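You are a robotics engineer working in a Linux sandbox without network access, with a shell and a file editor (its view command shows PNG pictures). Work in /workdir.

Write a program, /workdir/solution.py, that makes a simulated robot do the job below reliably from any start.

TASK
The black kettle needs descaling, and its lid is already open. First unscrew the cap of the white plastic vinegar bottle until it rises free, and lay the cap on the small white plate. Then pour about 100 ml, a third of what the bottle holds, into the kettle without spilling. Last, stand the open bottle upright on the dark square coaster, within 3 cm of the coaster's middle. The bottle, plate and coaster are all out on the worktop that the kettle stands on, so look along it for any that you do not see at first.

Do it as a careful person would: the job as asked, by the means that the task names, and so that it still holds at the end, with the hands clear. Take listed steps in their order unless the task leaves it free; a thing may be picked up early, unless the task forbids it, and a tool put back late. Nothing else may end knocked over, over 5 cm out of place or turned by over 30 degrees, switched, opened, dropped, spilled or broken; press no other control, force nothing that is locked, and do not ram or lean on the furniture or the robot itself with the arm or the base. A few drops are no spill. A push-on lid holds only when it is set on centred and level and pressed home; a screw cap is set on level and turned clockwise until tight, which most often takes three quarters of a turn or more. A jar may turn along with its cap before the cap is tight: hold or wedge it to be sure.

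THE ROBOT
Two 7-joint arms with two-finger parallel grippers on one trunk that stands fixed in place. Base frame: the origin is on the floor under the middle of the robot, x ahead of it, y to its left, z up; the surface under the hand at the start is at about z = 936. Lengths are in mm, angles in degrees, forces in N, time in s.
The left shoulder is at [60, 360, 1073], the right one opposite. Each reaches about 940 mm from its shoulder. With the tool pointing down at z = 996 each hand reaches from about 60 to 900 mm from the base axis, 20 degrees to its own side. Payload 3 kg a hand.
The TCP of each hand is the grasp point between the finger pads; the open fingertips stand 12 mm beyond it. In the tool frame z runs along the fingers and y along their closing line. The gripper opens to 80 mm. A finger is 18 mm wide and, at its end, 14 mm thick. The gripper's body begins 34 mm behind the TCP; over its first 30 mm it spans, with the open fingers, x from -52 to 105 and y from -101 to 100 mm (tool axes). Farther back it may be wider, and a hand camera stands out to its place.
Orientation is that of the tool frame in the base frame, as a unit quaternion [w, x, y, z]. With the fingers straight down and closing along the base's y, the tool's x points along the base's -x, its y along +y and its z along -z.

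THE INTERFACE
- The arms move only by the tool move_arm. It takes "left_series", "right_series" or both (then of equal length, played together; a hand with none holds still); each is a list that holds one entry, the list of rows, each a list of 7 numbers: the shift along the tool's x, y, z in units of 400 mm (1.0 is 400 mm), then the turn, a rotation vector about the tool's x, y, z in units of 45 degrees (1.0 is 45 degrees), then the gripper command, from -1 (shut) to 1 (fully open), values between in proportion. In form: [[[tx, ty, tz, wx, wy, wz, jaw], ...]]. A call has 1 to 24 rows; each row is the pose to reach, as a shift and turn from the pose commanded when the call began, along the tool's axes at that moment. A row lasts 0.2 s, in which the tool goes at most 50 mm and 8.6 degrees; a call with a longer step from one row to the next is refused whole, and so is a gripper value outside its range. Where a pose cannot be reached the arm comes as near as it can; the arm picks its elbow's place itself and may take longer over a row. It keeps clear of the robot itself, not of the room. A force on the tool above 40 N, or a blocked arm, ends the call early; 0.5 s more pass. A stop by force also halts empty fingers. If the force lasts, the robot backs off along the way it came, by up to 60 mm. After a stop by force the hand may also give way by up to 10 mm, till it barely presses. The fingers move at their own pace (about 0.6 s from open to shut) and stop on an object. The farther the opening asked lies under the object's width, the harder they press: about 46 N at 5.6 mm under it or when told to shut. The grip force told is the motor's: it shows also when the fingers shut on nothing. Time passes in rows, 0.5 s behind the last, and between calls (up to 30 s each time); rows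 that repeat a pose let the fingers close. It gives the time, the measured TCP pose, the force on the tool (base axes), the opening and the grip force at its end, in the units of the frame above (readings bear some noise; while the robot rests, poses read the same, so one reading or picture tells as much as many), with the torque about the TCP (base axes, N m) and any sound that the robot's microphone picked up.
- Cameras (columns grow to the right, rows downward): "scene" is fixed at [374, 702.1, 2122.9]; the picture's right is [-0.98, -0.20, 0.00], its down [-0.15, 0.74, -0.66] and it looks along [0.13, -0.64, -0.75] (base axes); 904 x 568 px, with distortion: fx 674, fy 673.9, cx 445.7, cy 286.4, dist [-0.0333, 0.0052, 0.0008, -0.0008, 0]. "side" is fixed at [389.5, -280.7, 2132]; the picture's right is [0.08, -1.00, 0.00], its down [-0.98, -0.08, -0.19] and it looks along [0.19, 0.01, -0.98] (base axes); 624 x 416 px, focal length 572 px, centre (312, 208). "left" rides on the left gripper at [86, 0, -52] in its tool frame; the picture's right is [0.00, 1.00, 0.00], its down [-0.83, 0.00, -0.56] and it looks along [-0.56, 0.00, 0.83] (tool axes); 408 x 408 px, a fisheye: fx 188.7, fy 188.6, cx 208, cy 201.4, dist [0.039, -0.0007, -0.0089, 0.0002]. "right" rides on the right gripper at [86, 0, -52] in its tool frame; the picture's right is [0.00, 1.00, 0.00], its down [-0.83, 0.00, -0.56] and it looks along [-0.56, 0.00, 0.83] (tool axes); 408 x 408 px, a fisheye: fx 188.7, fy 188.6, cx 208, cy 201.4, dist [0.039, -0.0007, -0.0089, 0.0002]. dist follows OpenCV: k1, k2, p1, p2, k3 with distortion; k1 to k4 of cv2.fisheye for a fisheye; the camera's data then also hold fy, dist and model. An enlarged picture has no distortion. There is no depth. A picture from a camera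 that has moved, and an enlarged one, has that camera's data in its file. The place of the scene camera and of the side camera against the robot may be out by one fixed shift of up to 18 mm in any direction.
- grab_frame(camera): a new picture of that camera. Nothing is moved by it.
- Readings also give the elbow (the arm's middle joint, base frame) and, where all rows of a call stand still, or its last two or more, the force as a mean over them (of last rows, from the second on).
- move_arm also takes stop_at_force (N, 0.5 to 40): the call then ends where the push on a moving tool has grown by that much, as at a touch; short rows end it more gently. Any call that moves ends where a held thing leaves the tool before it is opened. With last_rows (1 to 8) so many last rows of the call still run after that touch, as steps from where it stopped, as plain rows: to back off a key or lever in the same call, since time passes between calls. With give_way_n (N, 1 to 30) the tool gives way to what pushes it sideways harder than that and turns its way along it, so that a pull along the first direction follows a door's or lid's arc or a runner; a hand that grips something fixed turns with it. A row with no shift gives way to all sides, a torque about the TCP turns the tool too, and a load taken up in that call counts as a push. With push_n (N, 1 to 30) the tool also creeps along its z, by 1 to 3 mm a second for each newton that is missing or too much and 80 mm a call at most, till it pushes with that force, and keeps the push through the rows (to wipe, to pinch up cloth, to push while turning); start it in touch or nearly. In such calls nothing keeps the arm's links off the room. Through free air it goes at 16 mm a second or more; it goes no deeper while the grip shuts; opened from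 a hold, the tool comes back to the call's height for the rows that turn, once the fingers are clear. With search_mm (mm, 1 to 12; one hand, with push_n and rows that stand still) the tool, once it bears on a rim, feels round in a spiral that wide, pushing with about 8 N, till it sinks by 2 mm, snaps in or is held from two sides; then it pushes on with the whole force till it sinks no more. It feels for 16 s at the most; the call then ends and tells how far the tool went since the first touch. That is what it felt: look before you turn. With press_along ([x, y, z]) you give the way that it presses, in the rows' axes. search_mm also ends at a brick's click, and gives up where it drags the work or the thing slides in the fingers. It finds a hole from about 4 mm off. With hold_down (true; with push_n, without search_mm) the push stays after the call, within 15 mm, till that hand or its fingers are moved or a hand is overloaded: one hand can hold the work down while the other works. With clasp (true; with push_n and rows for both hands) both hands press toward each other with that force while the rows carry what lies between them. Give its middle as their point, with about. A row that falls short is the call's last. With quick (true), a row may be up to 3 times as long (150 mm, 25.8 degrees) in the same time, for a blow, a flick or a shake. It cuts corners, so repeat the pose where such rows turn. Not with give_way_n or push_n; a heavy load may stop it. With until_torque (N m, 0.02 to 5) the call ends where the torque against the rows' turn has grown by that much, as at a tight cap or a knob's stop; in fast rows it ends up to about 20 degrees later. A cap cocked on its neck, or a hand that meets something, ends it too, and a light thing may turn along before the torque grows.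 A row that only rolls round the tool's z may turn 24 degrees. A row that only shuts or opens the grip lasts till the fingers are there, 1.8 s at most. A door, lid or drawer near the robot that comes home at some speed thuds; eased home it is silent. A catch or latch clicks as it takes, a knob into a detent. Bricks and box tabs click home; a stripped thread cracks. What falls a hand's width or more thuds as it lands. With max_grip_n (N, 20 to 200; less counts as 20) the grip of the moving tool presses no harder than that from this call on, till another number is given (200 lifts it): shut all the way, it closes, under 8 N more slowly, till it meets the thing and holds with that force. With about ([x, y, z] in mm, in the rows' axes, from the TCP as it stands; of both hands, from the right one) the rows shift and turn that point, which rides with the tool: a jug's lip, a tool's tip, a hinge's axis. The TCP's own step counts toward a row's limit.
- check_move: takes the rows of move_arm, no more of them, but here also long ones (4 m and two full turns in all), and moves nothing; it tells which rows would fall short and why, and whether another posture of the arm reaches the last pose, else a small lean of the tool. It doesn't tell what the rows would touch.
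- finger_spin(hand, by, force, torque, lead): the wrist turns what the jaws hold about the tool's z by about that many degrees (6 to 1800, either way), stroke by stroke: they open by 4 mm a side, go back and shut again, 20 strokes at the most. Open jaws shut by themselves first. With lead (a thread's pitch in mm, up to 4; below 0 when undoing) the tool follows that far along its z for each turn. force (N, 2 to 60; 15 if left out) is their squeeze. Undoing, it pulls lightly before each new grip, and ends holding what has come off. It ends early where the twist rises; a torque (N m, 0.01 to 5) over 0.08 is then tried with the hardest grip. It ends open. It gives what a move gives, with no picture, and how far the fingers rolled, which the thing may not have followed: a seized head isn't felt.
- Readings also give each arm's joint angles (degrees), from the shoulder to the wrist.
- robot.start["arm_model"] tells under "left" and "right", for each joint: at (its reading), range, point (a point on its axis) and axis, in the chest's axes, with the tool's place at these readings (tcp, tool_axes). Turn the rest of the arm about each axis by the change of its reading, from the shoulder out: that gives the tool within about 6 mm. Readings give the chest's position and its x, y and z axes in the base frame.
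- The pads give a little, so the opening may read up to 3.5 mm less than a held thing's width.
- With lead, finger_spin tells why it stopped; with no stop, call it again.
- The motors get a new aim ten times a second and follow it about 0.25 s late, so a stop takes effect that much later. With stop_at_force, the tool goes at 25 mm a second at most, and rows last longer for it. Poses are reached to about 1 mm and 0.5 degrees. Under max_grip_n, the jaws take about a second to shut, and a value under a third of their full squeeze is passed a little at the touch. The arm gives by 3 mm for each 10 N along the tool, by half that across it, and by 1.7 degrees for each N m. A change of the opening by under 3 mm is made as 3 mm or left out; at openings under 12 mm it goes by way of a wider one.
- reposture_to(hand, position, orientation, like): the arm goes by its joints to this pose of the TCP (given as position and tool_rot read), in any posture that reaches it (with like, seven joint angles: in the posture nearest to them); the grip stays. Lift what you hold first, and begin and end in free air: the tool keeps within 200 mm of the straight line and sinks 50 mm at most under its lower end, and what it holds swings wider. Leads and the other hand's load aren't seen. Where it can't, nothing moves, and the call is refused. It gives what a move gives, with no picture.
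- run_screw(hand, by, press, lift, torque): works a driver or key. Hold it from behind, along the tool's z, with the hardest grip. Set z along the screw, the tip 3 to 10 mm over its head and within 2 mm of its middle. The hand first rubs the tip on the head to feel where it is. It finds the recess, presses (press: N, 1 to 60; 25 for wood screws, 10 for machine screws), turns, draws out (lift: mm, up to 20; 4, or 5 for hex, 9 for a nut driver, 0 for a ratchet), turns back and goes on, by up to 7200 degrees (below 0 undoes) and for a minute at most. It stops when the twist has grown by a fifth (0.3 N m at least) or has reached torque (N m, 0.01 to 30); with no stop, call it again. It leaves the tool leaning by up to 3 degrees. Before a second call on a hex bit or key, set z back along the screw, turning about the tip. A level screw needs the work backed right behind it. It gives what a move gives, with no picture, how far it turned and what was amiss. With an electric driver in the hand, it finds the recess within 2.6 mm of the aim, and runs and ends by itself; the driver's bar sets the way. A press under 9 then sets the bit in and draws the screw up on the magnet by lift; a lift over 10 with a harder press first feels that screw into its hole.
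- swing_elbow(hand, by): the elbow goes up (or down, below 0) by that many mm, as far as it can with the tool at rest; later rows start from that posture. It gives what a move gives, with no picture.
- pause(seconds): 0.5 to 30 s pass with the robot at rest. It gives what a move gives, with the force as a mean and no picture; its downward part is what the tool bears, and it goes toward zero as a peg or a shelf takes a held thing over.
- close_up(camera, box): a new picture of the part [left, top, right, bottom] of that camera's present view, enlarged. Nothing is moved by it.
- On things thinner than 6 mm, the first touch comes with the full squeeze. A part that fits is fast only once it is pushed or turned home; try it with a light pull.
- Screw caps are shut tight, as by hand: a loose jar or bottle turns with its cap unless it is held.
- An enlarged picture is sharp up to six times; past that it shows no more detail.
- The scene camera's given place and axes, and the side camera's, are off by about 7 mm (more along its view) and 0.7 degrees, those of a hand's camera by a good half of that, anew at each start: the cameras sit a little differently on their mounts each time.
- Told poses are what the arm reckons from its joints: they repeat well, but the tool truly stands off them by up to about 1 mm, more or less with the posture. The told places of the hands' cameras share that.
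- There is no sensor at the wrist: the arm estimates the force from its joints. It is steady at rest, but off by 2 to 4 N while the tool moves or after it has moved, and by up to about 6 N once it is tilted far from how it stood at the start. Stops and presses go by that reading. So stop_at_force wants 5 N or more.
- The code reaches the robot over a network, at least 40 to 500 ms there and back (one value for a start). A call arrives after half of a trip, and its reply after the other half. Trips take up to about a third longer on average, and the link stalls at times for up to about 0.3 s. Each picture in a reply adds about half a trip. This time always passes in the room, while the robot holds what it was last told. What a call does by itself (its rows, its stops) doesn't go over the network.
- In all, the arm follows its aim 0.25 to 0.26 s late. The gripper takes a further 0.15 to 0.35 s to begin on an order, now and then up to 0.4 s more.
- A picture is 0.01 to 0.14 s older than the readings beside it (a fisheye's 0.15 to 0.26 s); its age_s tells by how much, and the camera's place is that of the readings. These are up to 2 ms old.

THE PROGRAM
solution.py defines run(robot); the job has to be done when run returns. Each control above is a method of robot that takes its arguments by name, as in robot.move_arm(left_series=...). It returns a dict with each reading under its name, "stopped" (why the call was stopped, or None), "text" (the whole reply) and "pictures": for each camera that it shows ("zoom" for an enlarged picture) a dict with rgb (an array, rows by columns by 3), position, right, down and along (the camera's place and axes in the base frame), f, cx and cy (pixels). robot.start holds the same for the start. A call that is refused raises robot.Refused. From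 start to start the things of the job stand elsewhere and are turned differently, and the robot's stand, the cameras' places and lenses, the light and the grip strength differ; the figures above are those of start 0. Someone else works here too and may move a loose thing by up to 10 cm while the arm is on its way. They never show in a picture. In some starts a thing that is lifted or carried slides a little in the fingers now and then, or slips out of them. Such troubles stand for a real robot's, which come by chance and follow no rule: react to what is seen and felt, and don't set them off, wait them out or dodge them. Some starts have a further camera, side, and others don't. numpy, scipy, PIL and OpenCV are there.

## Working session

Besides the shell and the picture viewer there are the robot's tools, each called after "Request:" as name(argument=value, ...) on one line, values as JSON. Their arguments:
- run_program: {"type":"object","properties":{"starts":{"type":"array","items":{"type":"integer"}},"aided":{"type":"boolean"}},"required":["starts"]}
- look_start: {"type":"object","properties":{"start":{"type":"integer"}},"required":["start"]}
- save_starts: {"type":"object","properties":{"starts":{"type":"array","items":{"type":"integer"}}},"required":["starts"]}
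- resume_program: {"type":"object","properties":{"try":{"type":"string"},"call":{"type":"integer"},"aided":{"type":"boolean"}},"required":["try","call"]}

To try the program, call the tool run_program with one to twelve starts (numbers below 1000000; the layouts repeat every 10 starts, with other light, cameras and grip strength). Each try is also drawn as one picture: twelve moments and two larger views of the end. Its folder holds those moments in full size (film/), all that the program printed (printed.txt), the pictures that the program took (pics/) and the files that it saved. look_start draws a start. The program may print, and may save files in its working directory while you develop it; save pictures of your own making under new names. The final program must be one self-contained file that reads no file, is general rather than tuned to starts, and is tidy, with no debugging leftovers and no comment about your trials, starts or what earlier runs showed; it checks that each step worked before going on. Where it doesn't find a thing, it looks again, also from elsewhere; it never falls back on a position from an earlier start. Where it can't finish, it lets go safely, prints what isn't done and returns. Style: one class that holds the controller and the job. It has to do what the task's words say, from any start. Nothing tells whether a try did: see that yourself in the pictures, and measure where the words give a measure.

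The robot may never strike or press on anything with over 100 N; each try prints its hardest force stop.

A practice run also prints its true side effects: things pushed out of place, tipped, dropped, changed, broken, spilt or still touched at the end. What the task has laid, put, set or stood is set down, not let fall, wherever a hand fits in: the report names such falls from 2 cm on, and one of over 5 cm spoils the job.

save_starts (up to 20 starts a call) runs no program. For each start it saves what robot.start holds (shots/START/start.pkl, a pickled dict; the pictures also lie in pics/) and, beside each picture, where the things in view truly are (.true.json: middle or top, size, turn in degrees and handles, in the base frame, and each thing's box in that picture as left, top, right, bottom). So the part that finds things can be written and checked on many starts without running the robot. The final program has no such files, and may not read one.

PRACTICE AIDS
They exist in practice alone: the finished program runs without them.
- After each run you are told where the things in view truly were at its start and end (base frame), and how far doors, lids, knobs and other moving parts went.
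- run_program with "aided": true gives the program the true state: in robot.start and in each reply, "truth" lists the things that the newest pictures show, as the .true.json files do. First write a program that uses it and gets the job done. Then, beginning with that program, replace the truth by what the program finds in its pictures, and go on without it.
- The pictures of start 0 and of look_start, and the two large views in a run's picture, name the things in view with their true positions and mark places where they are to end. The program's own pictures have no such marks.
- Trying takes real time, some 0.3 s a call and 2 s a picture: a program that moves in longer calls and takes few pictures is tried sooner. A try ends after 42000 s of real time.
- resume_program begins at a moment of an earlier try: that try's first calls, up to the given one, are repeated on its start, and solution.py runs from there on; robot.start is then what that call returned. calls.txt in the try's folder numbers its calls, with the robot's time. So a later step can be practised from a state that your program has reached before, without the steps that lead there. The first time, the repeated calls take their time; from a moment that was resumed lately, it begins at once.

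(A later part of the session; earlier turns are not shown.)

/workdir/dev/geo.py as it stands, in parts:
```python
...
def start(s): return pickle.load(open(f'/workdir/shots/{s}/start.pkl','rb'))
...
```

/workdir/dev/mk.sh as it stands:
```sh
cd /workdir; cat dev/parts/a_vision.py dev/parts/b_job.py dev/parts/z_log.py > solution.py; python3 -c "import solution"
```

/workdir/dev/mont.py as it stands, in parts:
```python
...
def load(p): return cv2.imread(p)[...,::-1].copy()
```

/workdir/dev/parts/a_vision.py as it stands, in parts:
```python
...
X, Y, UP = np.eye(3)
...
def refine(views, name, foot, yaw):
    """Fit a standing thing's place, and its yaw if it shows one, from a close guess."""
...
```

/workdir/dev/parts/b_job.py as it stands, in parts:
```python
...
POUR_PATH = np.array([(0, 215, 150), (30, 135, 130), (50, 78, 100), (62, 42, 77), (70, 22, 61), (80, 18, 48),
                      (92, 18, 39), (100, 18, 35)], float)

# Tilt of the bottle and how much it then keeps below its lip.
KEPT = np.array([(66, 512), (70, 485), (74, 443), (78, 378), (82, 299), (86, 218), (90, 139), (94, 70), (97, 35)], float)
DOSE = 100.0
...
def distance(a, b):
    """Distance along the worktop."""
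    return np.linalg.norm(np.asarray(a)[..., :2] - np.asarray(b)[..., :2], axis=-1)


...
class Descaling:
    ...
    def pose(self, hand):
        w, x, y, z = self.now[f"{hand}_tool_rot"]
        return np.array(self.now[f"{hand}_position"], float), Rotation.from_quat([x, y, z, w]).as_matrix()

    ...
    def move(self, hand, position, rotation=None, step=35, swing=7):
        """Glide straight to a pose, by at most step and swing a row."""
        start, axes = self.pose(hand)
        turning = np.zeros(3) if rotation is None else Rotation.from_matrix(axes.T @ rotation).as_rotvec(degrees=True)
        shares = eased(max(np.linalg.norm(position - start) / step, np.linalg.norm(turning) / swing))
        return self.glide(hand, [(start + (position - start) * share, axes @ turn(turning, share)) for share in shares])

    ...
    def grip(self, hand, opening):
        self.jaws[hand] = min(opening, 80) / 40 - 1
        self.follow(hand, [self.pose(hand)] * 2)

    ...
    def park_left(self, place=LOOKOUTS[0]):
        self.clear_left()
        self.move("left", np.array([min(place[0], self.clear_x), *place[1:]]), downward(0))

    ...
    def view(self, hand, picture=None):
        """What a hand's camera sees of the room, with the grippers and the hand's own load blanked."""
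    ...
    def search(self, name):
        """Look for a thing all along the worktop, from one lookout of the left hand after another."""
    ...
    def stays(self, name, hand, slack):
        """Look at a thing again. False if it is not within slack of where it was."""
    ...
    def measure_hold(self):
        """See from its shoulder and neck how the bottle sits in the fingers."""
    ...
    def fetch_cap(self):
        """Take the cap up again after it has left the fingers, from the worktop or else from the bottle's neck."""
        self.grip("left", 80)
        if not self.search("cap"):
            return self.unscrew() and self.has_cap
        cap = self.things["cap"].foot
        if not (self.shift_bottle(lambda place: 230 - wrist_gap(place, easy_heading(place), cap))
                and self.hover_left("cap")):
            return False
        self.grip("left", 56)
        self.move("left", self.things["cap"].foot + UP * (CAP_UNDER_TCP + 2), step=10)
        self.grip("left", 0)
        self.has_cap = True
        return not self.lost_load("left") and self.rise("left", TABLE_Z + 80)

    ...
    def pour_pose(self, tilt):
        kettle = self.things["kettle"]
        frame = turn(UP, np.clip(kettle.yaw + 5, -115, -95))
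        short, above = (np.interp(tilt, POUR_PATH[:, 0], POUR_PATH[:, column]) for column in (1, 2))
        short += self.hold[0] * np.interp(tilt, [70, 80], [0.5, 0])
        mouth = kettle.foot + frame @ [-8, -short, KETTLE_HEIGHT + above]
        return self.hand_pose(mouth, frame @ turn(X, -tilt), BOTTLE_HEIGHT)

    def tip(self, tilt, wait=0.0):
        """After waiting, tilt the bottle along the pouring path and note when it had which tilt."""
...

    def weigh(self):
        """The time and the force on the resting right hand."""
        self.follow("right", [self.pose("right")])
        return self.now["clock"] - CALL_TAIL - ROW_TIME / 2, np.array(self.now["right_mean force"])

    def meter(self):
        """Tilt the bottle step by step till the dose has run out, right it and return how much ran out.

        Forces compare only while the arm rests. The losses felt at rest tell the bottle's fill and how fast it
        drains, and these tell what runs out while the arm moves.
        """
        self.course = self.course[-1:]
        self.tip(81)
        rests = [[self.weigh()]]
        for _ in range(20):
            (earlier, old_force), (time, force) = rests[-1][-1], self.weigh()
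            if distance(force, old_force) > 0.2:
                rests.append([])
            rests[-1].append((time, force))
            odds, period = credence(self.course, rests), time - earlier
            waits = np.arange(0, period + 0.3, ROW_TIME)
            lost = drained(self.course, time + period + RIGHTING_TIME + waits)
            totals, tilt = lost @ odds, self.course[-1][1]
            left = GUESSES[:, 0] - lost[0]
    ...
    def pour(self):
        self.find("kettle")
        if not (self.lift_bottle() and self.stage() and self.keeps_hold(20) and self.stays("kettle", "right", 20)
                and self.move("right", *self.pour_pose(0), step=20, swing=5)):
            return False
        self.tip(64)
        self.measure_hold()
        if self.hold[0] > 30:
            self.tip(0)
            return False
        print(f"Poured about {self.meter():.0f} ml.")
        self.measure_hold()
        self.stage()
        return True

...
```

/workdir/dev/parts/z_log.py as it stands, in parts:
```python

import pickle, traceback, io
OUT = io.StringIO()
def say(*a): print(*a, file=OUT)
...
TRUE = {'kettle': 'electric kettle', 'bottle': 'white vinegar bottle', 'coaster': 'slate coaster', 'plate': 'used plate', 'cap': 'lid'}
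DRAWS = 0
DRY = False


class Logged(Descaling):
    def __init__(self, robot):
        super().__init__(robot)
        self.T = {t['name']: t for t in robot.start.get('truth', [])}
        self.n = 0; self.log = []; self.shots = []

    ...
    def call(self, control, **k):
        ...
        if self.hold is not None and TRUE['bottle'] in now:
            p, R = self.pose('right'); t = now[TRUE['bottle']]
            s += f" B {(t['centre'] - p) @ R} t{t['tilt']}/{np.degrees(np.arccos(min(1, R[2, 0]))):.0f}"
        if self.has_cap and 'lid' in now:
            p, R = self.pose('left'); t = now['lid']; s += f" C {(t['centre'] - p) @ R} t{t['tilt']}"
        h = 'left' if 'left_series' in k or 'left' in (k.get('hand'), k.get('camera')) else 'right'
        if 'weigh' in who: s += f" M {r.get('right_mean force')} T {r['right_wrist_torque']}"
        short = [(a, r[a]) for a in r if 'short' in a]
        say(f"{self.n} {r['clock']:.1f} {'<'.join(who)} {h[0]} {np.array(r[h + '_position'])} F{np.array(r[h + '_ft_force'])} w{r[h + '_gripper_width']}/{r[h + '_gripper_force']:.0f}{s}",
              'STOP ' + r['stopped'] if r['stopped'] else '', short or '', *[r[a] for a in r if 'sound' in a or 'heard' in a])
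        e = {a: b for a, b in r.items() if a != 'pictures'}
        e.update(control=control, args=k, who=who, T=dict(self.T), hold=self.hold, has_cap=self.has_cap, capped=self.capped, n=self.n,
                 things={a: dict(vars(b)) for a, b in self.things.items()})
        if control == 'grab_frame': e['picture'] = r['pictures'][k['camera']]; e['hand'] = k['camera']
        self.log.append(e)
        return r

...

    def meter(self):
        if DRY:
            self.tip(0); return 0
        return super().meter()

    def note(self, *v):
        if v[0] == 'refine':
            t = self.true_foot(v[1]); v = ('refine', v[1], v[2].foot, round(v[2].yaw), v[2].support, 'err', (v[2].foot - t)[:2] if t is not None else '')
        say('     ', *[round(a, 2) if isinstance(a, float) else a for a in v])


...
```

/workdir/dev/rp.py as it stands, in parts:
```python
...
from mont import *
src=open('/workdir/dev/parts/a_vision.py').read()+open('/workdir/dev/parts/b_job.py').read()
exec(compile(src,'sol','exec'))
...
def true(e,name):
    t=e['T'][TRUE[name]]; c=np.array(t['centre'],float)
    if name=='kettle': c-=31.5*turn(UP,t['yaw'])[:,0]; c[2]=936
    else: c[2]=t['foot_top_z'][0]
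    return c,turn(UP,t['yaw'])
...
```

View /workdir/view/a.png

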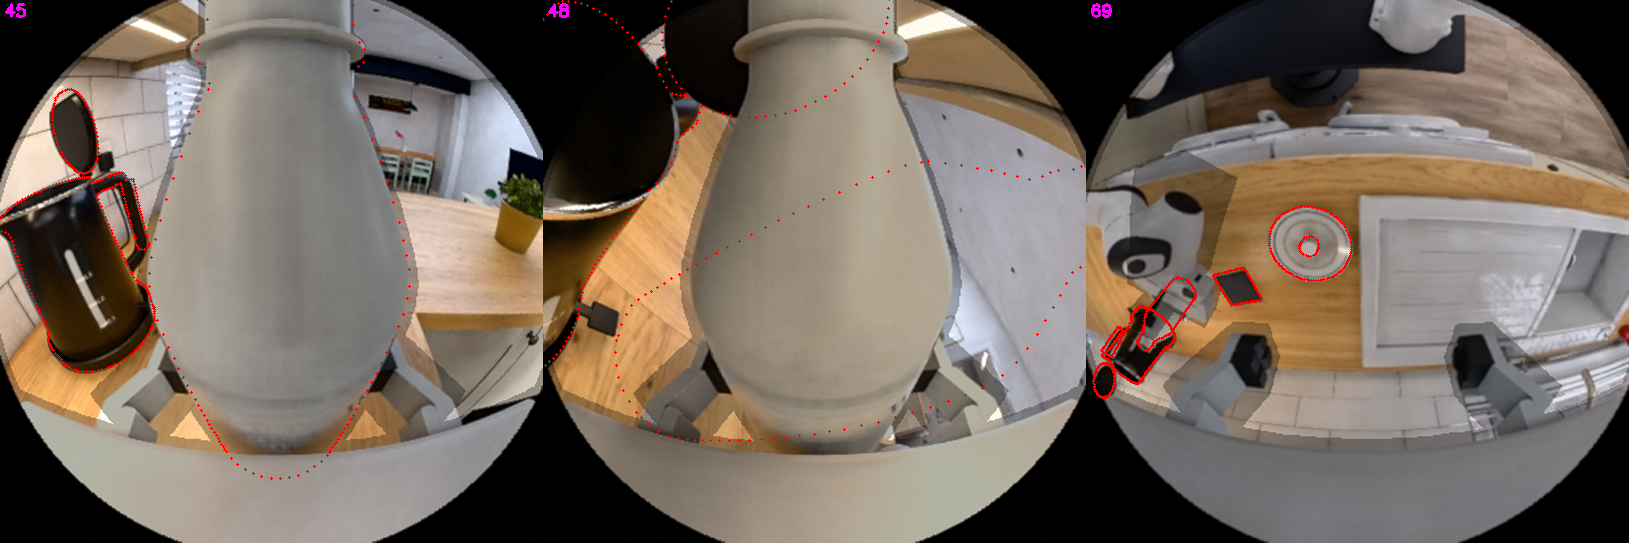

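```bash
cd /workdir; python3 - <<'E'
p='dev/parts/b_job.py'; s=open(p).read()
def rep(a,b):
    global s
    assert s.count(a)==1,a
    s=s.replace(a,b)
rep('''        self.grip("left", 80)
        self.park_left()
        return max(fit.support for fit in fits) > 0.4 or (felt and not self.search("cap"))
''','''        seen = max(fit.support for fit in fits) > 0.4 and self.stays("plate", "left", 30)
        self.grip("left", 80)
        self.park_left()
        return seen or (felt and not self.search("cap"))
''')
rep('''        self.tip(64)
        self.measure_hold()
        if self.hold[0] > 30:
            self.tip(0)
            return False
''','''        self.tip(AIMING_TILT)
        if not self.takes_aim():
            self.tip(0)
            return False
''')
rep('''    def weigh(self):''','''    def takes_aim(self):
        """Correct the leaning bottle for any slide. False if it slid too far or the kettle is not under it."""
        self.measure_hold()
        kettle = self.things["kettle"]
        seen = refine([self.view("right")], "kettle", kettle.foot, kettle.yaw)
        self.note("refine", "kettle", seen)
        return (self.move("right", *self.pour_pose(AIMING_TILT), step=10, swing=3) and self.hold[0] < 30
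                and seen.support > 0.3 and distance(seen.foot, kettle.foot) < 15)

    def weigh(self):''')
rep('''        return (self.move("right", *self.pour_pose(AIMING_TILT), step=10, swing=3) and self.hold[0] < 30
                and seen.support > 0.3 and distance(seen.foot, kettle.foot) < 15)
''','''        if not self.move("right", *self.pour_pose(AIMING_TILT), step=10, swing=3):
            raise RuntimeError("the bottle slipped out of the hand")
        return self.hold[0] < 30 and seen.support > 0.3 and distance(seen.foot, kettle.foot) < 15
''')
rep('''        self.tip(81)
''','''        self.tip(FIRST_POURING_TILT)
''')
rep("for _ in range(20):\n            (earlier","for _ in range(28):\n            (earlier")
rep('''                      (92, 18, 39), (100, 18, 35)], float)
''','''                      (92, 18, 39), (100, 18, 35)], float)
AIMING_TILT = 64.0
FIRST_POURING_TILT = 81.0
''')
open(p,'w').write(s)

p='dev/parts/z_log.py'; s=open(p).read()
rep("import pickle, traceback, io","import pickle, traceback, io, time")
rep('''say(f"{self.n} {r['clock']:.1f} ''','''say(f"{self.n} {r['clock']:.1f} [{time.time() - self.t0:.0f}] ''')
rep("self.n = 0; self.log = []; self.shots = []","""self.n = 0; self.log = []; self.shots = []; self.t0 = time.time()
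        b = self.T.get(TRUE['bottle']); self.faults = set(FAULTS.get(int(b['centre'][0]), ())) if b else set()
        say('faults', self.faults)""")
rep("DRY = False\n","DRY = True\nFAULTS = {}\n")
rep('''    def meter(self):
        if DRY:''','''    def fault(self, name):
        if name in self.faults:
            self.faults.remove(name); say('!!!!! FAULT', name); return True

    def fumble(self, hand, opening):
        self.grip(hand, opening); self.grip(hand, 0)

    def survey(self):
        ok = super().survey()
        if self.fault('beliefs'):
            self.things['bottle'].foot += [-50, -70, 0]
        return ok

    def rise(self, hand, height):
        if self.has_cap and self.fault('cap_on_neck'): self.fumble('left', 44)
        return super().rise(hand, height)

    def hover_left(self, name):
        if name == 'plate' and self.fault('cap_midway'):
            self.move('left', (self.pose('left')[0] * 0.35 + self.things['plate'].foot * 0.65) * [1, 1, 0] + UP * 1060); self.fumble('left', 44)
        if name == 'plate' and self.fault('cap_raise'): raise RuntimeError('test')
        if name == 'plate' and self.fault('plate'): self.things['plate'].foot += [30, -90, 0]
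        return super().hover_left(name)

    def pour(self):
        if self.fault('kettle'): self.things['kettle'].foot += [-50, 60, 0]
        return super().pour()

    def stand_on_coaster(self):
        if self.fault('coaster'): self.things['coaster'].foot += [-60, -70, 0]
        return super().stand_on_coaster()

    def keeps_hold(self, *a):
        if not self.capped and self.fault('bottle_drop'): self.fumble('right', 80)
        return super().keeps_hold(*a)

    def meter(self):
        if self.fault('pour_raise'): raise RuntimeError('test')
        if DRY:''')
open(p,'w').write(s)
E
python3 - <<'E'
import pickle
for i in range(10):
    s=pickle.load(open(f'/workdir/shots/{i}/start.pkl','rb'))
    import json,glob
    T={}
    for f in glob.glob(f'/workdir/shots/{i}/pics/*.true.json'):
        d=json.load(open(f))
        for t in (d if isinstance(d,list) else d.get('things',[])): T[t['name']]=t
    print(i,[(k[:8],T[k]['centre'][:2]) for k in ('white vinegar bottle','used plate','slate coaster','electric kettle') if k in T])
E
grep -h "truly, at the start" runs/010_*/printed.txt | head -2; ls runs/010_start22
```

```text
0 [('white vi', [597.0, -189.0]), ('used pla', [537.0, 141.0]), ('slate co', [656.0, -63.0]), ('electric', [837.0, -520.0])]
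1 [('white vi', [804.0, -113.0]), ('used pla', [586.0, 207.0]), ('slate co', [711.0, 32.0]), ('electric', [887.0, -471.0])]
2 [('white vi', [468.0, -205.0]), ('used pla', [432.0, 157.0]), ('slate co', [523.0, -11.0]), ('electric', [837.0, -520.0])]
3 [('white vi', [479.0, -286.0]), ('used pla', [422.0, 109.0]), ('slate co', [520.0, -119.0]), ('electric', [787.0, -570.0])]
4 [('white vi', [598.0, -104.0]), ('used pla', [522.0, 200.0]), ('slate co', [702.0, 19.0]), ('electric', [887.0, -470.0])]
5 [('white vi', [807.0, -103.0]), ('used pla', [613.0, 160.0]), ('slate co', [826.0, 100.0]), ('electric', [887.0, -470.0])]
6 [('white vi', [591.0, -279.0]), ('used pla', [489.0, 74.0]), ('slate co', [540.0, -130.0]), ('electric', [787.0, -571.0])]
7 [('white vi', [666.0, -124.0]), ('used pla', [426.0, 154.0]), ('slate co', [615.0, 31.0]), ('electric', [787.0, -470.0])]
8 [('white vi', [637.0, -186.0]), ('used pla', [494.0, 188.0]), ('slate co', [648.0, -30.0]), ('electric', [887.0, -470.0])]
9 [('white vi', [720.0, -210.0]), ('used pla', [534.0, 85.0]), ('slate co', [735.0, 35.0]), ('electric', [837.0, -470.0])]
calls.txt
film
film.png
log.pkl
log.txt
pics
printed.txt
solution.py
```

```bash
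cd /workdir; sed -i "s/^FAULTS = {}/FAULTS = {468: ('beliefs', 'plate', 'kettle', 'coaster'), 597: ('cap_on_neck',), 666: ('cap_midway', 'bottle_drop'), 591: ('cap_raise',), 807: ('pour_raise',)}/" dev/parts/z_log.py; sh dev/mk.sh; grep -n "^DRAWS\|^DRY\|^FAULTS" solution.py
```

```text
898:DRAWS = 0
899:DRY = True
900:FAULTS = {468: ('beliefs', 'plate', 'kettle', 'coaster'), 597: ('cap_on_neck',), 666: ('cap_midway', 'bottle_drop'), 591: ('cap_raise',), 807: ('pour_raise',)}
```

Request:
run_program(starts=[30,32,37,36,35], aided=true)

```text
start 30: the program ran to its end; ended at 87 s after 40 calls; force stops 0; side effects: none; picture: runs/014_start30/film.png
truly, at the start (base frame, mm): white vinegar bottle middle [597.0, -189.0, 1030.0], turned -43.0 degrees; used plate middle [537.0, 141.0, 944.0], turned -120.0 degrees; electric kettle middle [837.0, -520.0, 1050.0], turned -105.0 degrees; slate coaster middle [656.0, -63.0, 939.0], turned -77.0 degrees; lid middle [597.0, -189.0, 1119.0], turned -43.0 degrees; kettle lid middle [832.0, -542.0, 1208.0], turned to 82.0 degrees (shut 0.0, open 82.0)
truly, at the end (base frame, mm): white vinegar bottle middle [554.0, -150.0, 1030.0], turned -40.0 degrees; used plate middle [537.0, 141.0, 944.0], turned -120.0 degrees; electric kettle middle [837.0, -520.0, 1050.0], turned -105.0 degrees; slate coaster middle [656.0, -63.0, 939.0], turned -77.0 degrees; lid middle [554.0, -150.0, 1123.0], turned -92.0 degrees; dryer water tank middle [504.0, -88.0, 774.0], turned -90.0 degrees
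truly, parts that move: kettle lid turns from 0 (shut) to 82 (open) degrees: 82 at the start, 82 to 82 on the way, 82 at the end; tumble dryer programme dial turns from 0 (shut) to 300 (open) degrees: -0 at the start, -0 to -0 on the way, -0 at the end; washing machine start button slides from 0 (shut) to 2 (open) mm: -0 at the start, -0 to -0 on the way, -0 at the end; washing machine power button slides from 0 (shut) to 2 (open) mm: -0 at the start, -0 to -0 on the way, -0 at the end; kettle switch turns from 0 (shut) to 14 (open) degrees: 0 at the start, 0 to 0 on the way, 0 at the end
Stopped: row 1 steps farther than a row can; nothing moved. Not done: laying the cap on the plate, pouring the vinegar into the kettle, standing the bottle on the coaster.

start 32: the program ran to its end; ended at 134 s after 71 calls; force stops 0; side effects: none; picture: runs/014_start32/film.png
truly, at the start (base frame, mm): white vinegar bottle middle [468.0, -205.0, 1030.0], turned -3.0 degrees; used plate middle [432.0, 157.0, 944.0], turned -180.0 degrees; electric kettle middle [837.0, -520.0, 1050.0], turned -105.0 degrees; slate coaster middle [523.0, -11.0, 939.0], turned -138.0 degrees; lid middle [468.0, -205.0, 1119.0], turned -3.0 degrees
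truly, at the end (base frame, mm): white vinegar bottle middle [528.0, -13.0, 1036.0], turned 27.0 degrees; used plate middle [432.0, 157.0, 944.0], turned 180.0 degrees; electric kettle middle [837.0, -520.0, 1050.0], turned -105.0 degrees; slate coaster middle [523.0, -11.0, 939.0], turned -138.0 degrees; lid middle [433.0, 158.0, 952.0], turned -106.0 degrees; dryer water tank middle [504.0, -88.0, 774.0], turned -90.0 degrees
truly, parts that move: tumble dryer programme dial turns from 0 (shut) to 300 (open) degrees: -0 at the start, -0 to -0 on the way, -0 at the end; washing machine start button slides from 0 (shut) to 2 (open) mm: -0 at the start, -0 to -0 on the way, -0 at the end; washing machine power button slides from 0 (shut) to 2 (open) mm: -0 at the start, -0 to -0 on the way, -0 at the end; kettle switch turns from 0 (shut) to 14 (open) degrees: 0 at the start, 0 to 0 on the way, 0 at the end; washing machine programme dial turns from 0 (shut) to 315 (open) degrees: -0 at the start, -0 to -0 on the way, -0 at the end; washing machine soap drawer slides from 0 (shut) to 190 (open) mm: 0 at the start, 0 to 0 on the way, 0 at the end; kettle lid turns from 0 (shut) to 82 (open) degrees: 82 at the start, 82 to 82 on the way, 82 at the end
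Poured about 0 ml.
Done.

start 37: the program ran to its end; ended at 247 s after 158 calls; force stops 0; side effects: none; picture: runs/014_start37/film.png
truly, at the start (base frame, mm): white vinegar bottle middle [666.0, -124.0, 1030.0], turned -60.0 degrees; used plate middle [426.0, 154.0, 944.0], turned -83.0 degrees; electric kettle middle [787.0, -470.0, 1050.0], turned -105.0 degrees; slate coaster middle [615.0, 31.0, 939.0], turned -100.0 degrees; lid middle [666.0, -124.0, 1119.0], turned -60.0 degrees
truly, at the end (base frame, mm): white vinegar bottle middle [527.0, -461.0, 1030.0], turned -113.0 degrees; used plate middle [426.0, 154.0, 944.0], turned -83.0 degrees; electric kettle middle [787.0, -470.0, 1050.0], turned -105.0 degrees; slate coaster middle [615.0, 31.0, 939.0], turned -100.0 degrees; kettle lid middle [782.0, -492.0, 1208.0], turned to 82.0 degrees (shut 0.0, open 82.0); kettle switch middle [687.0, -469.0, 974.0], turned to 0.0 degrees (shut 0.0, open 14.0); kettle base middle [795.0, -440.0, 947.0], turned -105.0 degrees; lid middle [425.0, 154.0, 952.0], turned -45.0 degrees
truly, parts that move: kettle lid turns from 0 (shut) to 82 (open) degrees: 82 at the start, 82 to 82 on the way, 82 at the end; kettle switch turns from 0 (shut) to 14 (open) degrees: 0 at the start, 0 to 0 on the way, 0 at the end; tumble dryer programme dial turns from 0 (shut) to 300 (open) degrees: -0 at the start, -0 to -0 on the way, -0 at the end; washing machine start button slides from 0 (shut) to 2 (open) mm: -0 at the start, -0 to -0 on the way, -0 at the end; washing machine power button slides from 0 (shut) to 2 (open) mm: -0 at the start, -0 to -0 on the way, -0 at the end; washing machine programme dial turns from 0 (shut) to 315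 (open) degrees: -0 at the start, -0 to -0 on the way, -0 at the end; tumble dryer start button slides from 0 (shut) to 2 (open) mm: -0 at the start, -0 to -0 on the way, -0 at the end; tumble dryer power button slides from 0 (shut) to 2 (open) mm: -0 at the start, -0 to -0 on the way, -0 at the end
Stopped: row 1 steps farther than a row can; nothing moved. Not done: laying the cap on the plate, pouring the vinegar into the kettle, standing the bottle on the coaster.

start 36: the program ran to its end; ended at 113 s after 36 calls; force stops 0; side effects: none; picture: runs/014_start36/film.png
truly, at the start (base frame, mm): white vinegar bottle middle [591.0, -279.0, 1030.0], turned -79.0 degrees; used plate middle [489.0, 74.0, 944.0], turned 71.0 degrees; electric kettle middle [787.0, -570.0, 1050.0], turned -105.0 degrees; slate coaster middle [540.0, -130.0, 939.0], turned 83.0 degrees; lid middle [591.0, -279.0, 1119.0], turned -79.0 degrees
truly, at the end (base frame, mm): white vinegar bottle middle [458.0, -232.0, 1030.0], turned -77.0 degrees; used plate middle [489.0, 72.0, 944.0], turned 71.0 degrees; electric kettle middle [787.0, -570.0, 1050.0], turned -105.0 degrees; slate coaster middle [540.0, -130.0, 939.0], turned 83.0 degrees; lid middle [488.0, 69.0, 952.0], turned 4.0 degrees; dryer water tank middle [454.0, -138.0, 774.0], turned -90.0 degrees
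truly, parts that move: kettle switch turns from 0 (shut) to 14 (open) degrees: 0 at the start, 0 to 0 on the way, 0 at the end; tumble dryer programme dial turns from 0 (shut) to 300 (open) degrees: -0 at the start, -0 to -0 on the way, -0 at the end; kettle lid turns from 0 (shut) to 82 (open) degrees: 82 at the start, 82 to 82 on the way, 82 at the end
Stopped: test. Not done: laying the cap on the plate, pouring the vinegar into the kettle, standing the bottle on the coaster.

start 35: the program ran to its end; ended at 130 s after 61 calls; force stops 0; side effects: none; picture: runs/014_start35/film.png
truly, at the start (base frame, mm): white vinegar bottle middle [807.0, -103.0, 1030.0], turned 165.0 degrees; used plate middle [613.0, 160.0, 944.0], turned 10.0 degrees; electric kettle middle [887.0, -471.0, 1050.0], turned -105.0 degrees; slate coaster middle [826.0, 100.0, 939.0], turned -39.0 degrees
truly, at the end (base frame, mm): white vinegar bottle middle [615.0, -95.0, 1030.0], turned 162.0 degrees; used plate middle [613.0, 160.0, 944.0], turned 10.0 degrees; electric kettle middle [887.0, -471.0, 1050.0], turned -105.0 degrees; slate coaster middle [826.0, 100.0, 939.0], turned -39.0 degrees; lid middle [613.0, 160.0, 952.0], turned 43.0 degrees; dryer water tank middle [554.0, -38.0, 774.0], turned -90.0 degrees
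truly, parts that move: kettle switch turns from 0 (shut) to 14 (open) degrees: 0 at the start, 0 to 0 on the way, 0 at the end; kettle lid turns from 0 (shut) to 82 (open) degrees: 82 at the start, 82 to 82 on the way, 82 at the end; tumble dryer programme dial turns from 0 (shut) to 300 (open) degrees: -0 at the start, -0 to -0 on the way, -0 at the end; washing machine start button slides from 0 (shut) to 2 (open) mm: -0 at the start, -0 to -0 on the way, -0 at the end; washing machine power button slides from 0 (shut) to 2 (open) mm: -0 at the start, -0 to -0 on the way, -0 at the end; washing machine programme dial turns from 0 (shut) to 315 (open) degrees: -0 at the start, -0 to -0 on the way, -0 at the end
Stopped: test. Not done: pouring the vinegar into the kettle, standing the bottle on the coaster.
```

```bash
cd /workdir; sed -n '/FAULT/,$p' runs/014_start30/log.txt | cut -c1-200; echo; sed -n '/FAULT/,$p' runs/014_start37/log.txt | cut -c1-200 | awk 'NR<75'
```

```text
!!!!! FAULT cap_on_neck
26 62.6 [163] grip<fumble<rise<unscrew l [ 553.9 -150.1 1150.4] F[ 1.2 -0.3 -0.9] w44.4/0 B [22.2 -0.2  6.6] t0/0 C [-0.2  0.  27.4] t0  
27 64.0 [166] grip<fumble<rise<unscrew l [ 554.  -150.1 1150.4] F[ 1.2 -0.3 -0.9] w0.0/38 B [22.2 -0.2  6.6] t0/0 C [-0.1  0.1 27.4] t0  
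28 65.3 [169] glide<move<rise<rise<unscrew l [ 553.1 -150.  1199.9] F[ 1.2 -0.8 -1.9] w0.0/39 B [22.2 -0.1  6.6] t0/0 C [-0.5 -0.7 76.9] t0  
29 66.9 [173] grip<fetch_cap<lay_cap l [ 553.1 -149.9 1200. ] F[ 1.2 -0.8 -1.8] w79.9/0 B [22.2 -0.1  6.6] t0/0  
30 70.5 [182] glide<move<park_left<search<fetch_cap<lay_cap l [ 379.2  249.4 1330.7] F[ 0.6 -1.4 -1.6] w79.9/0 B [22.2 -0.1  6.6] t0/0  
31 70.5 [184] view<search<fetch_cap<lay_cap l [ 379.2  249.4 1330.7] F[ 0.6 -1.4 -1.6] w79.9/0 B [22.2 -0.1  6.6] t0/0  
     spot cap [ 910.1 -613.9  936. ] yaw 0 score 0.74 sup 0.51 err [ 356.1 -463.9]
32 71.8 [187] glide<move<park_left<search<fetch_cap<lay_cap l [ 380.3  249.9 1329.8] F[ 0.8 -1.   1.2] w79.9/0 B [22.2 -0.1  6.5] t0/0  
33 75.6 [197] glide<move<hover_left<hover_left<fetch_cap<lay_cap l [ 485.9 -179.6 1265.2] F[ 1.6 -0.4 -0.3] w79.9/0 B [22.2 -0.2  6.4] t0/0  
34 76.6 [200] grip<free_left<let_go l [ 485.9 -179.1 1265.3] F[ 1.5 -0.1  0. ] w79.9/0 B [22.2 -0.2  6.4] t0/0  
35 80.2 [209] glide<move<park_left<free_left<let_go l [ 377.7  249.7 1328.7] F[ 0.4 -1.1 -1.1] w79.9/0 B [22.2 -0.1  6.6] t0/0  
36 81.2 [212] lower_to_touch<set_down<put_back<free_right<let_go r [ 548.8 -146.  1007.8] F[-2.4 -1.1  0.9] w68.8/50 B [22.2 -0.   6.6] t0/0 STOP stopped in row 2 (right hand): the force on the tool c
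37 82.6 [216] grip<release_bottle<put_back<free_right<let_go r [ 548.8 -146.  1007.8] F[-2.2 -0.7  0.2] w79.9/0  
38 84.8 [223] glide<move<release_bottle<put_back<free_right<let_go r [ 481.5  -93.5 1011.1] F[ 0.1 -2.2 -0.3] w79.9/0  
39 87.3 [231] glide<move<rise<rise<release_bottle<put_back<free_right<let_go r [ 481.5  -94.5 1199.9] F[-1.7 -0.2 -2.3] w79.9/0  

!!!!! FAULT cap_midway
27 66.9 [171] glide<move<hover_left<lay_cap l [ 439.5   42.6 1060.1] F[ 0.8 -1.5  0.8] w34.5/40 B [19.7 -0.5  6.7] t0/0 C [0.8 0.  5.1] t0  
28 68.3 [174] grip<fumble<hover_left<lay_cap l [ 439.7   43.  1060. ] F[-0.1 -0.3  1.1] w44.4/0 B [19.8 -0.6  6.6] t0/0 C [ 51.1  61.7 113.7] t174   thud
29 69.7 [177] grip<fumble<hover_left<lay_cap l [ 439.8   43.  1060. ] F[-0.3 -0.2  1.1] w0.0/29 B [19.8 -0.6  6.6] t0/0 C [ 51.   63.2 115.7] t180  
30 71.9 [182] glide<move<rise<rise<clear_left<hover_left<hover_left<lay_cap l [ 439.1   42.8 1200.4] F[-0.1  0.6 -0.4] w0.0/29 B [19.8 -0.6  6.5] t0/0 C [ 51.   63.  256.1] t180  
31 74.5 [188] glide<move<hover_left<hover_left<lay_cap l [ 424.4  152.6 1199.2] F[ 0.4 -1.5  0.7] w0.0/29 B [19.8 -0.6  6.6] t0/0  
32 74.5 [189] view<stays<hover_left<hover_left<lay_cap l [ 424.4  152.6 1199.2] F[ 0.4 -1.5  0.7] w0.0/29 B [20.8 -0.6  6.6] t0/0  
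      refine plate [424.4 153.2 936. ] 0 0.68 err [-1.6 -0.8]
33 76.5 [194] glide<move<hover_left<hover_left<lay_cap l [ 425.1  153.8 1066.6] F[-0.1  0.7 -0.5] w0.0/29 B [19.8 -0.5  6.5] t0/0  
34 76.5 [194] view<stays<hover_left<hover_left<lay_cap l [ 425.1  153.8 1066.6] F[-0.1  0.7 -0.5] w0.0/29 B [20.8 -0.5  6.5] t0/0  
      refine plate [425.4 153.7 936. ] 0 0.82 err [-0.6 -0.3]
35 78.2 [199] glide<move<hover_left<hover_left<lay_cap l [425.7 153.8 985.5] F[ 0.  -0.4  0.8] w0.0/29 B [19.8  0.2  7.1] t0/0  
36 78.2 [200] view<stays<hover_left<hover_left<lay_cap l [425.7 153.8 985.5] F[ 0.  -0.4  0.8] w0.0/29 B [19.8 -0.6  6.5] t0/0  
      refine plate [426.3 154.2 936. ] 0 0.55 err [0.3 0.2]
37 79.8 [203] glide<move<lay_cap l [426.1 153.5 969.5] F[ 0.4 -0.5  1.4] w0.0/28 B [19.8 -0.6  6.6] t0/0  
38 82.2 [209] lower_to_touch<lay_cap l [426.1 154.  956. ] F[-0.5  0.2  1.9] w0.0/28 B [19.8 -0.6  6.7] t0/0 STOP stopped in row 9 (left hand): the force on the tool changed by as much as was asked; t
39 84.0 [213] grip<lay_cap l [426.2 154.  956. ] F[-0.3 -0.8  1.2] w55.9/0 B [19.8 -0.6  6.6] t0/0  
40 85.6 [216] glide<move<rise<rise<lay_cap l [ 426.2  154.1 1025.8] F[-0.1 -1.  -0.4] w55.9/0 B [19.8 -0.5  6.7] t0/0  
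41 85.6 [217] view<lay_cap l [ 426.2  154.1 1025.8] F[-0.1 -1.  -0.4] w55.9/0 B [19.8 -0.5  6.7] t0/0  
      refine cap [451.  151.2 944. ] 0 0.26 err [ 92.  106.2]
42 87.4 [221] grip<lay_cap l [ 426.3  154.2 1025.7] F[-0.1 -1.2 -0.3] w79.8/0 B [19.8 -0.6  6.6] t0/0  
43 89.8 [226] glide<move<rise<rise<clear_left<park_left<lay_cap l [ 426.2  153.9 1200.3] F[0.2 0.3 0.2] w79.8/0 B [19.8 -0.6  6.5] t0/0  
44 92.0 [230] glide<move<park_left<lay_cap l [ 380.5  251.5 1330.1] F[ 1.4 -0.4 -0.1] w79.8/0 B [19.8 -0.6  6.6] t0/0  
45 93.2 [233] glide<move<park_left<search<lay_cap l [ 380.1  249.4 1330.3] F[ 0.8 -0.7  0.3] w79.8/0 B [19.8 -0.6  6.6] t0/0  
46 93.2 [234] view<search<lay_cap l [ 380.1  249.4 1330.3] F[ 0.8 -0.7  0.3] w79.8/0 B [19.8 -0.6  6.6] t0/0  
     spot cap [356.3  40.9 936. ] yaw 0 score 0.97 sup 0.51 err [-2.7 -4.1]
47 94.6 [237] glide<move<park_left<search<lay_cap l [ 379.5  249.9 1328.9] F[ 0.2 -1.3  0.8] w79.8/0 B [19.8 -0.5  6.5] t0/0  
48 95.6 [239] grip<fetch_cap<lay_cap l [ 379.4  249.9 1329.1] F[ 0.2 -1.2  0.8] w79.8/0 B [19.8 -0.6  6.6] t0/0  
49 96.7 [242] glide<move<park_left<search<fetch_cap<lay_cap l [ 379.8  249.7 1330.6] F[-0.4  0.5  1.1] w79.8/0 B [19.8 -0.6  6.6] t0/0  
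50 96.7 [242] view<search<fetch_cap<lay_cap l [ 379.8  249.7 1330.6] F[-0.4  0.5  1.1] w79.8/0 B [19.8 -0.6  6.6] t0/0  
     spot cap [358.3  41.4 936. ] yaw 0 score 0.88 sup 0.78 err [-0.7 -3.6]
51 98.2 [245] glide<move<park_left<search<fetch_cap<lay_cap l [ 380.3  250.  1330.5] F[ 0.5 -0.1  1.4] w79.8/0 B [19.7 -0.6  6.6] t0/0  
52 100.0 [250] glide<move<carry<lift_bottle<shift_bottle<fetch_cap<lay_cap r [ 463.5 -157.4 1044.9] F[-1.8  1.5 -3.1] w69.2/39 B [20.1 -0.2  7.1] t0/0  
!!!!! FAULT bottle_drop
53 101.4 [255] grip<fumble<keeps_hold<lift_bottle<shift_bottle<fetch_cap<lay_cap r [ 463.5 -157.4 1045. ] F[-1.   1.6  0.5] w80.0/0 B [-15.   -0.6   8. ] t0/0  
54 103.3 [260] grip<fumble<keeps_hold<lift_bottle<shift_bottle<fetch_cap<lay_cap r [ 463.5 -157.3 1045.1] F[-1.1  2.3  0.8] w69.2/40 B [-15.1   0.1   7.3] t0/0  
55 103.3 [261] measure_hold<keeps_hold<keeps_hold<lift_bottle<shift_bottle<fetch_cap<lay_cap r [ 463.5 -157.3 1045.1] F[-1.1  2.3  0.8] w69.2/40 B [-15.1   0.1   7.3] t0/0  
      hold [37.3 -0.5 -1.5] 0.77
56 105.2 [265] lower_to_touch<set_down<put_back<keeps_hold<keeps_hold<lift_bottle<shift_bottle<fetch_cap<lay_cap r [ 463.6 -157.2 1045. ] F[-1.5  1.7  0.7] w69.2/39 B [-15.    0.2   7.2] t0/0 STOP sto
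57 106.5 [270] grip<release_bottle<put_back<keeps_hold<keeps_hold<lift_bottle<shift_bottle<fetch_cap<lay_cap r [ 463.6 -157.2 1045. ] F[-1.5  1.7  0.7] w80.0/0  
58 108.7 [277] glide<move<release_bottle<put_back<keeps_hold<keeps_hold<lift_bottle<shift_bottle<fetch_cap<lay_cap r [ 398.8 -102.3 1048.1] F[-1.6  0.1  0.3] w80.0/0  
59 111.1 [285] glide<move<rise<rise<release_bottle<put_back<keeps_hold<keeps_hold<lift_bottle<shift_bottle<fetch_cap<lay_cap r [ 398.3 -102.6 1200.2] F[-0.7 -0.4  0.4] w80.0/0  
60 112.1 [288] grip<fetch_cap<lay_cap l [ 380.2  250.  1330.6] F[1.1 0.7 1.3] w79.8/0  
61 113.3 [292] glide<move<park_left<search<fetch_cap<lay_cap l [ 380.1  250.2 1330.2] F[ 0.4 -0.3  0.7] w79.8/0  
62 113.3 [293] view<search<fetch_cap<lay_cap l [ 380.1  250.2 1330.2] F[ 0.4 -0.3  0.7] w79.8/0  
     spot cap [357.4  41.3 936. ] yaw 0 score 0.99 sup 0.67 err [-1.6 -3.7]
63 114.7 [297] glide<move<park_left<search<fetch_cap<lay_cap l [ 380.1  250.2 1330.1] F[ 0.  -0.6  0.4] w79.8/0  
64 115.9 [301] glide<move<close_in<take_bottle<shift_bottle<fetch_cap<lay_cap r [ 394.1  -98.3 1199.9] F[-2.  -0.4  1.1] w80.0/0  
65 115.9 [302] view<stays<close_in<take_bottle<shift_bottle<fetch_cap<lay_cap r [ 394.1  -98.3 1199.9] F[-2.  -0.4  1.1] w80.0/0  
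      refine bottle [ 468.6 -162.   936. ] 0 0.67 err [-0.4  0. ]
66 118.2 [309] glide<move<close_in<take_bottle<shift_bottle<fetch_cap<lay_cap r [ 395.  -100.2 1098. ] F[-1.3  1.1  0. ] w80.0/0  
67 118.2 [310] view<stays<close_in<take_bottle<shift_bottle<fetch_cap<lay_cap r [ 395.  -100.2 1098. ] F[-1.3  1.1  0. ] w80.0/0  
      refine bottle [ 469.6 -161.6  936. ] 0 0.62 err [0.6 0.4]
68 120.2 [316] glide<move<close_in<take_bottle<shift_bottle<fetch_cap<lay_cap r [ 395.7 -100.5 1008. ] F[-1.1  0.   1.4] w80.0/0  
69 120.2 [318] view<stays<close_in<take_bottle<shift_bottle<fetch_cap<lay_cap r [ 395.7 -100.5 1008. ] F[-1.1  0.   1.4] w80.0/0  
      refine bottle [ 469.4 -162.   936. ] 0 0.67 err [ 0.4 -0. ]
70 121.8 [323] glide<move<close_in<take_bottle<shift_bottle<fetch_cap<lay_cap r [ 430.4 -129.  1008. ] F[-1.9  1.8  1.4] w80.0/0  
71 121.8 [323] view<stays<close_in<take_bottle<shift_bottle<fetch_cap<lay_cap r [ 430.4 -129.  1008. ] F[-1.9  1.8  1.4] w80.0/0  
      refine bottle [ 469.1 -161.7  936. ] 0 0.75 err [0.1 0.3]
72 123.6 [329] glide<move<close_in<take_bottle<shift_bottle<fetch_cap<lay_cap r [ 464.2 -157.8 1008.3] F[-0.8  1.6  1.5] w80.0/0  
73 125.5 [333] grip<take_bottle<shift_bottle<fetch_cap<lay_cap r [ 464.1 -157.6 1008.4] F[-0.1  1.4  2.7] w69.2/40  
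74 128.0 [340] glide<move<carry<lift_bottle<shift_bottle<fetch_cap<lay_cap r [ 465.  -157.7 1042.6] F[-1.1 -0.5 -2.4] w69.2/40 B [-4.6  0.   6.6] t0/0  
75 128.0 [341] measure_hold<keeps_hold<keeps_hold<lift_bottle<shift_bottle<fetch_cap<lay_cap r [ 465.  -157.7 1042.6] F[-1.1 -0.5 -2.4] w69.2/40 B [-4.6  0.   6.6] t0/0  
      hold [26.9  0.1 -1.5] 0.86
76 130.7 [346] lower_to_touch<set_down<put_back<keeps_hold<keeps_hold<lift_bottle<shift_bottle<fetch_cap<lay_cap r [ 464.9 -157.8 1034.8] F[-1.1 -0.3 -1. ] w69.2/40 B [-4.8 -0.1  6.6] t0/0 STOP stoppe
77 131.9 [350] grip<release_bottle<put_back<keeps_hold<keeps_hold<lift_bottle<shift_bottle<fetch_cap<lay_cap r [ 464.9 -157.8 1034.8] F[-1.1 -0.5  1.7] w80.0/0  
78 134.1 [356] glide<move<release_bottle<put_back<keeps_hold<keeps_hold<lift_bottle<shift_bottle<fetch_cap<lay_cap r [ 399.9 -102.4 1037.3] F[-0.9  1.6  1.2] w80.0/0  
79 136.5 [363] glide<move<rise<rise<release_bottle<put_back<keeps_hold<keeps_hold<lift_bottle<shift_bottle<fetch_cap<lay_cap r [ 400.2 -102.7 1200.5] F[-0.4  0.6  0. ] w80.0/0  
80 137.5 [366] grip<fetch_cap<lay_cap l [ 379.9  250.3 1329.9] F[ 0.  -0.1  0.7] w79.8/0  
81 138.7 [369] glide<move<park_left<search<fetch_cap<lay_cap l [ 379.9  250.3 1329.9] F[ 0.1 -0.1  0.7] w79.8/0  
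82 138.7 [370] view<search<fetch_cap<lay_cap l [ 379.9  250.3 1329.9] F[ 0.1 -0.1  0.7] w79.8/0  
     spot cap [357.4  40.8 936. ] yaw 0 score 0.99 sup 0.73 err [-1.6 -4.2]
83 140.1 [374] glide<move<park_left<search<fetch_cap<lay_cap l [ 380.7  249.4 1329.9] F[ 0.4 -0.5  0.2] w79.8/0  
84 141.3 [378] glide<move<close_in<take_bottle<shift_bottle<fetch_cap<lay_cap r [ 396.1  -98.4 1200. ] F[-0.8  0.6 -0.2] w80.0/0  
```

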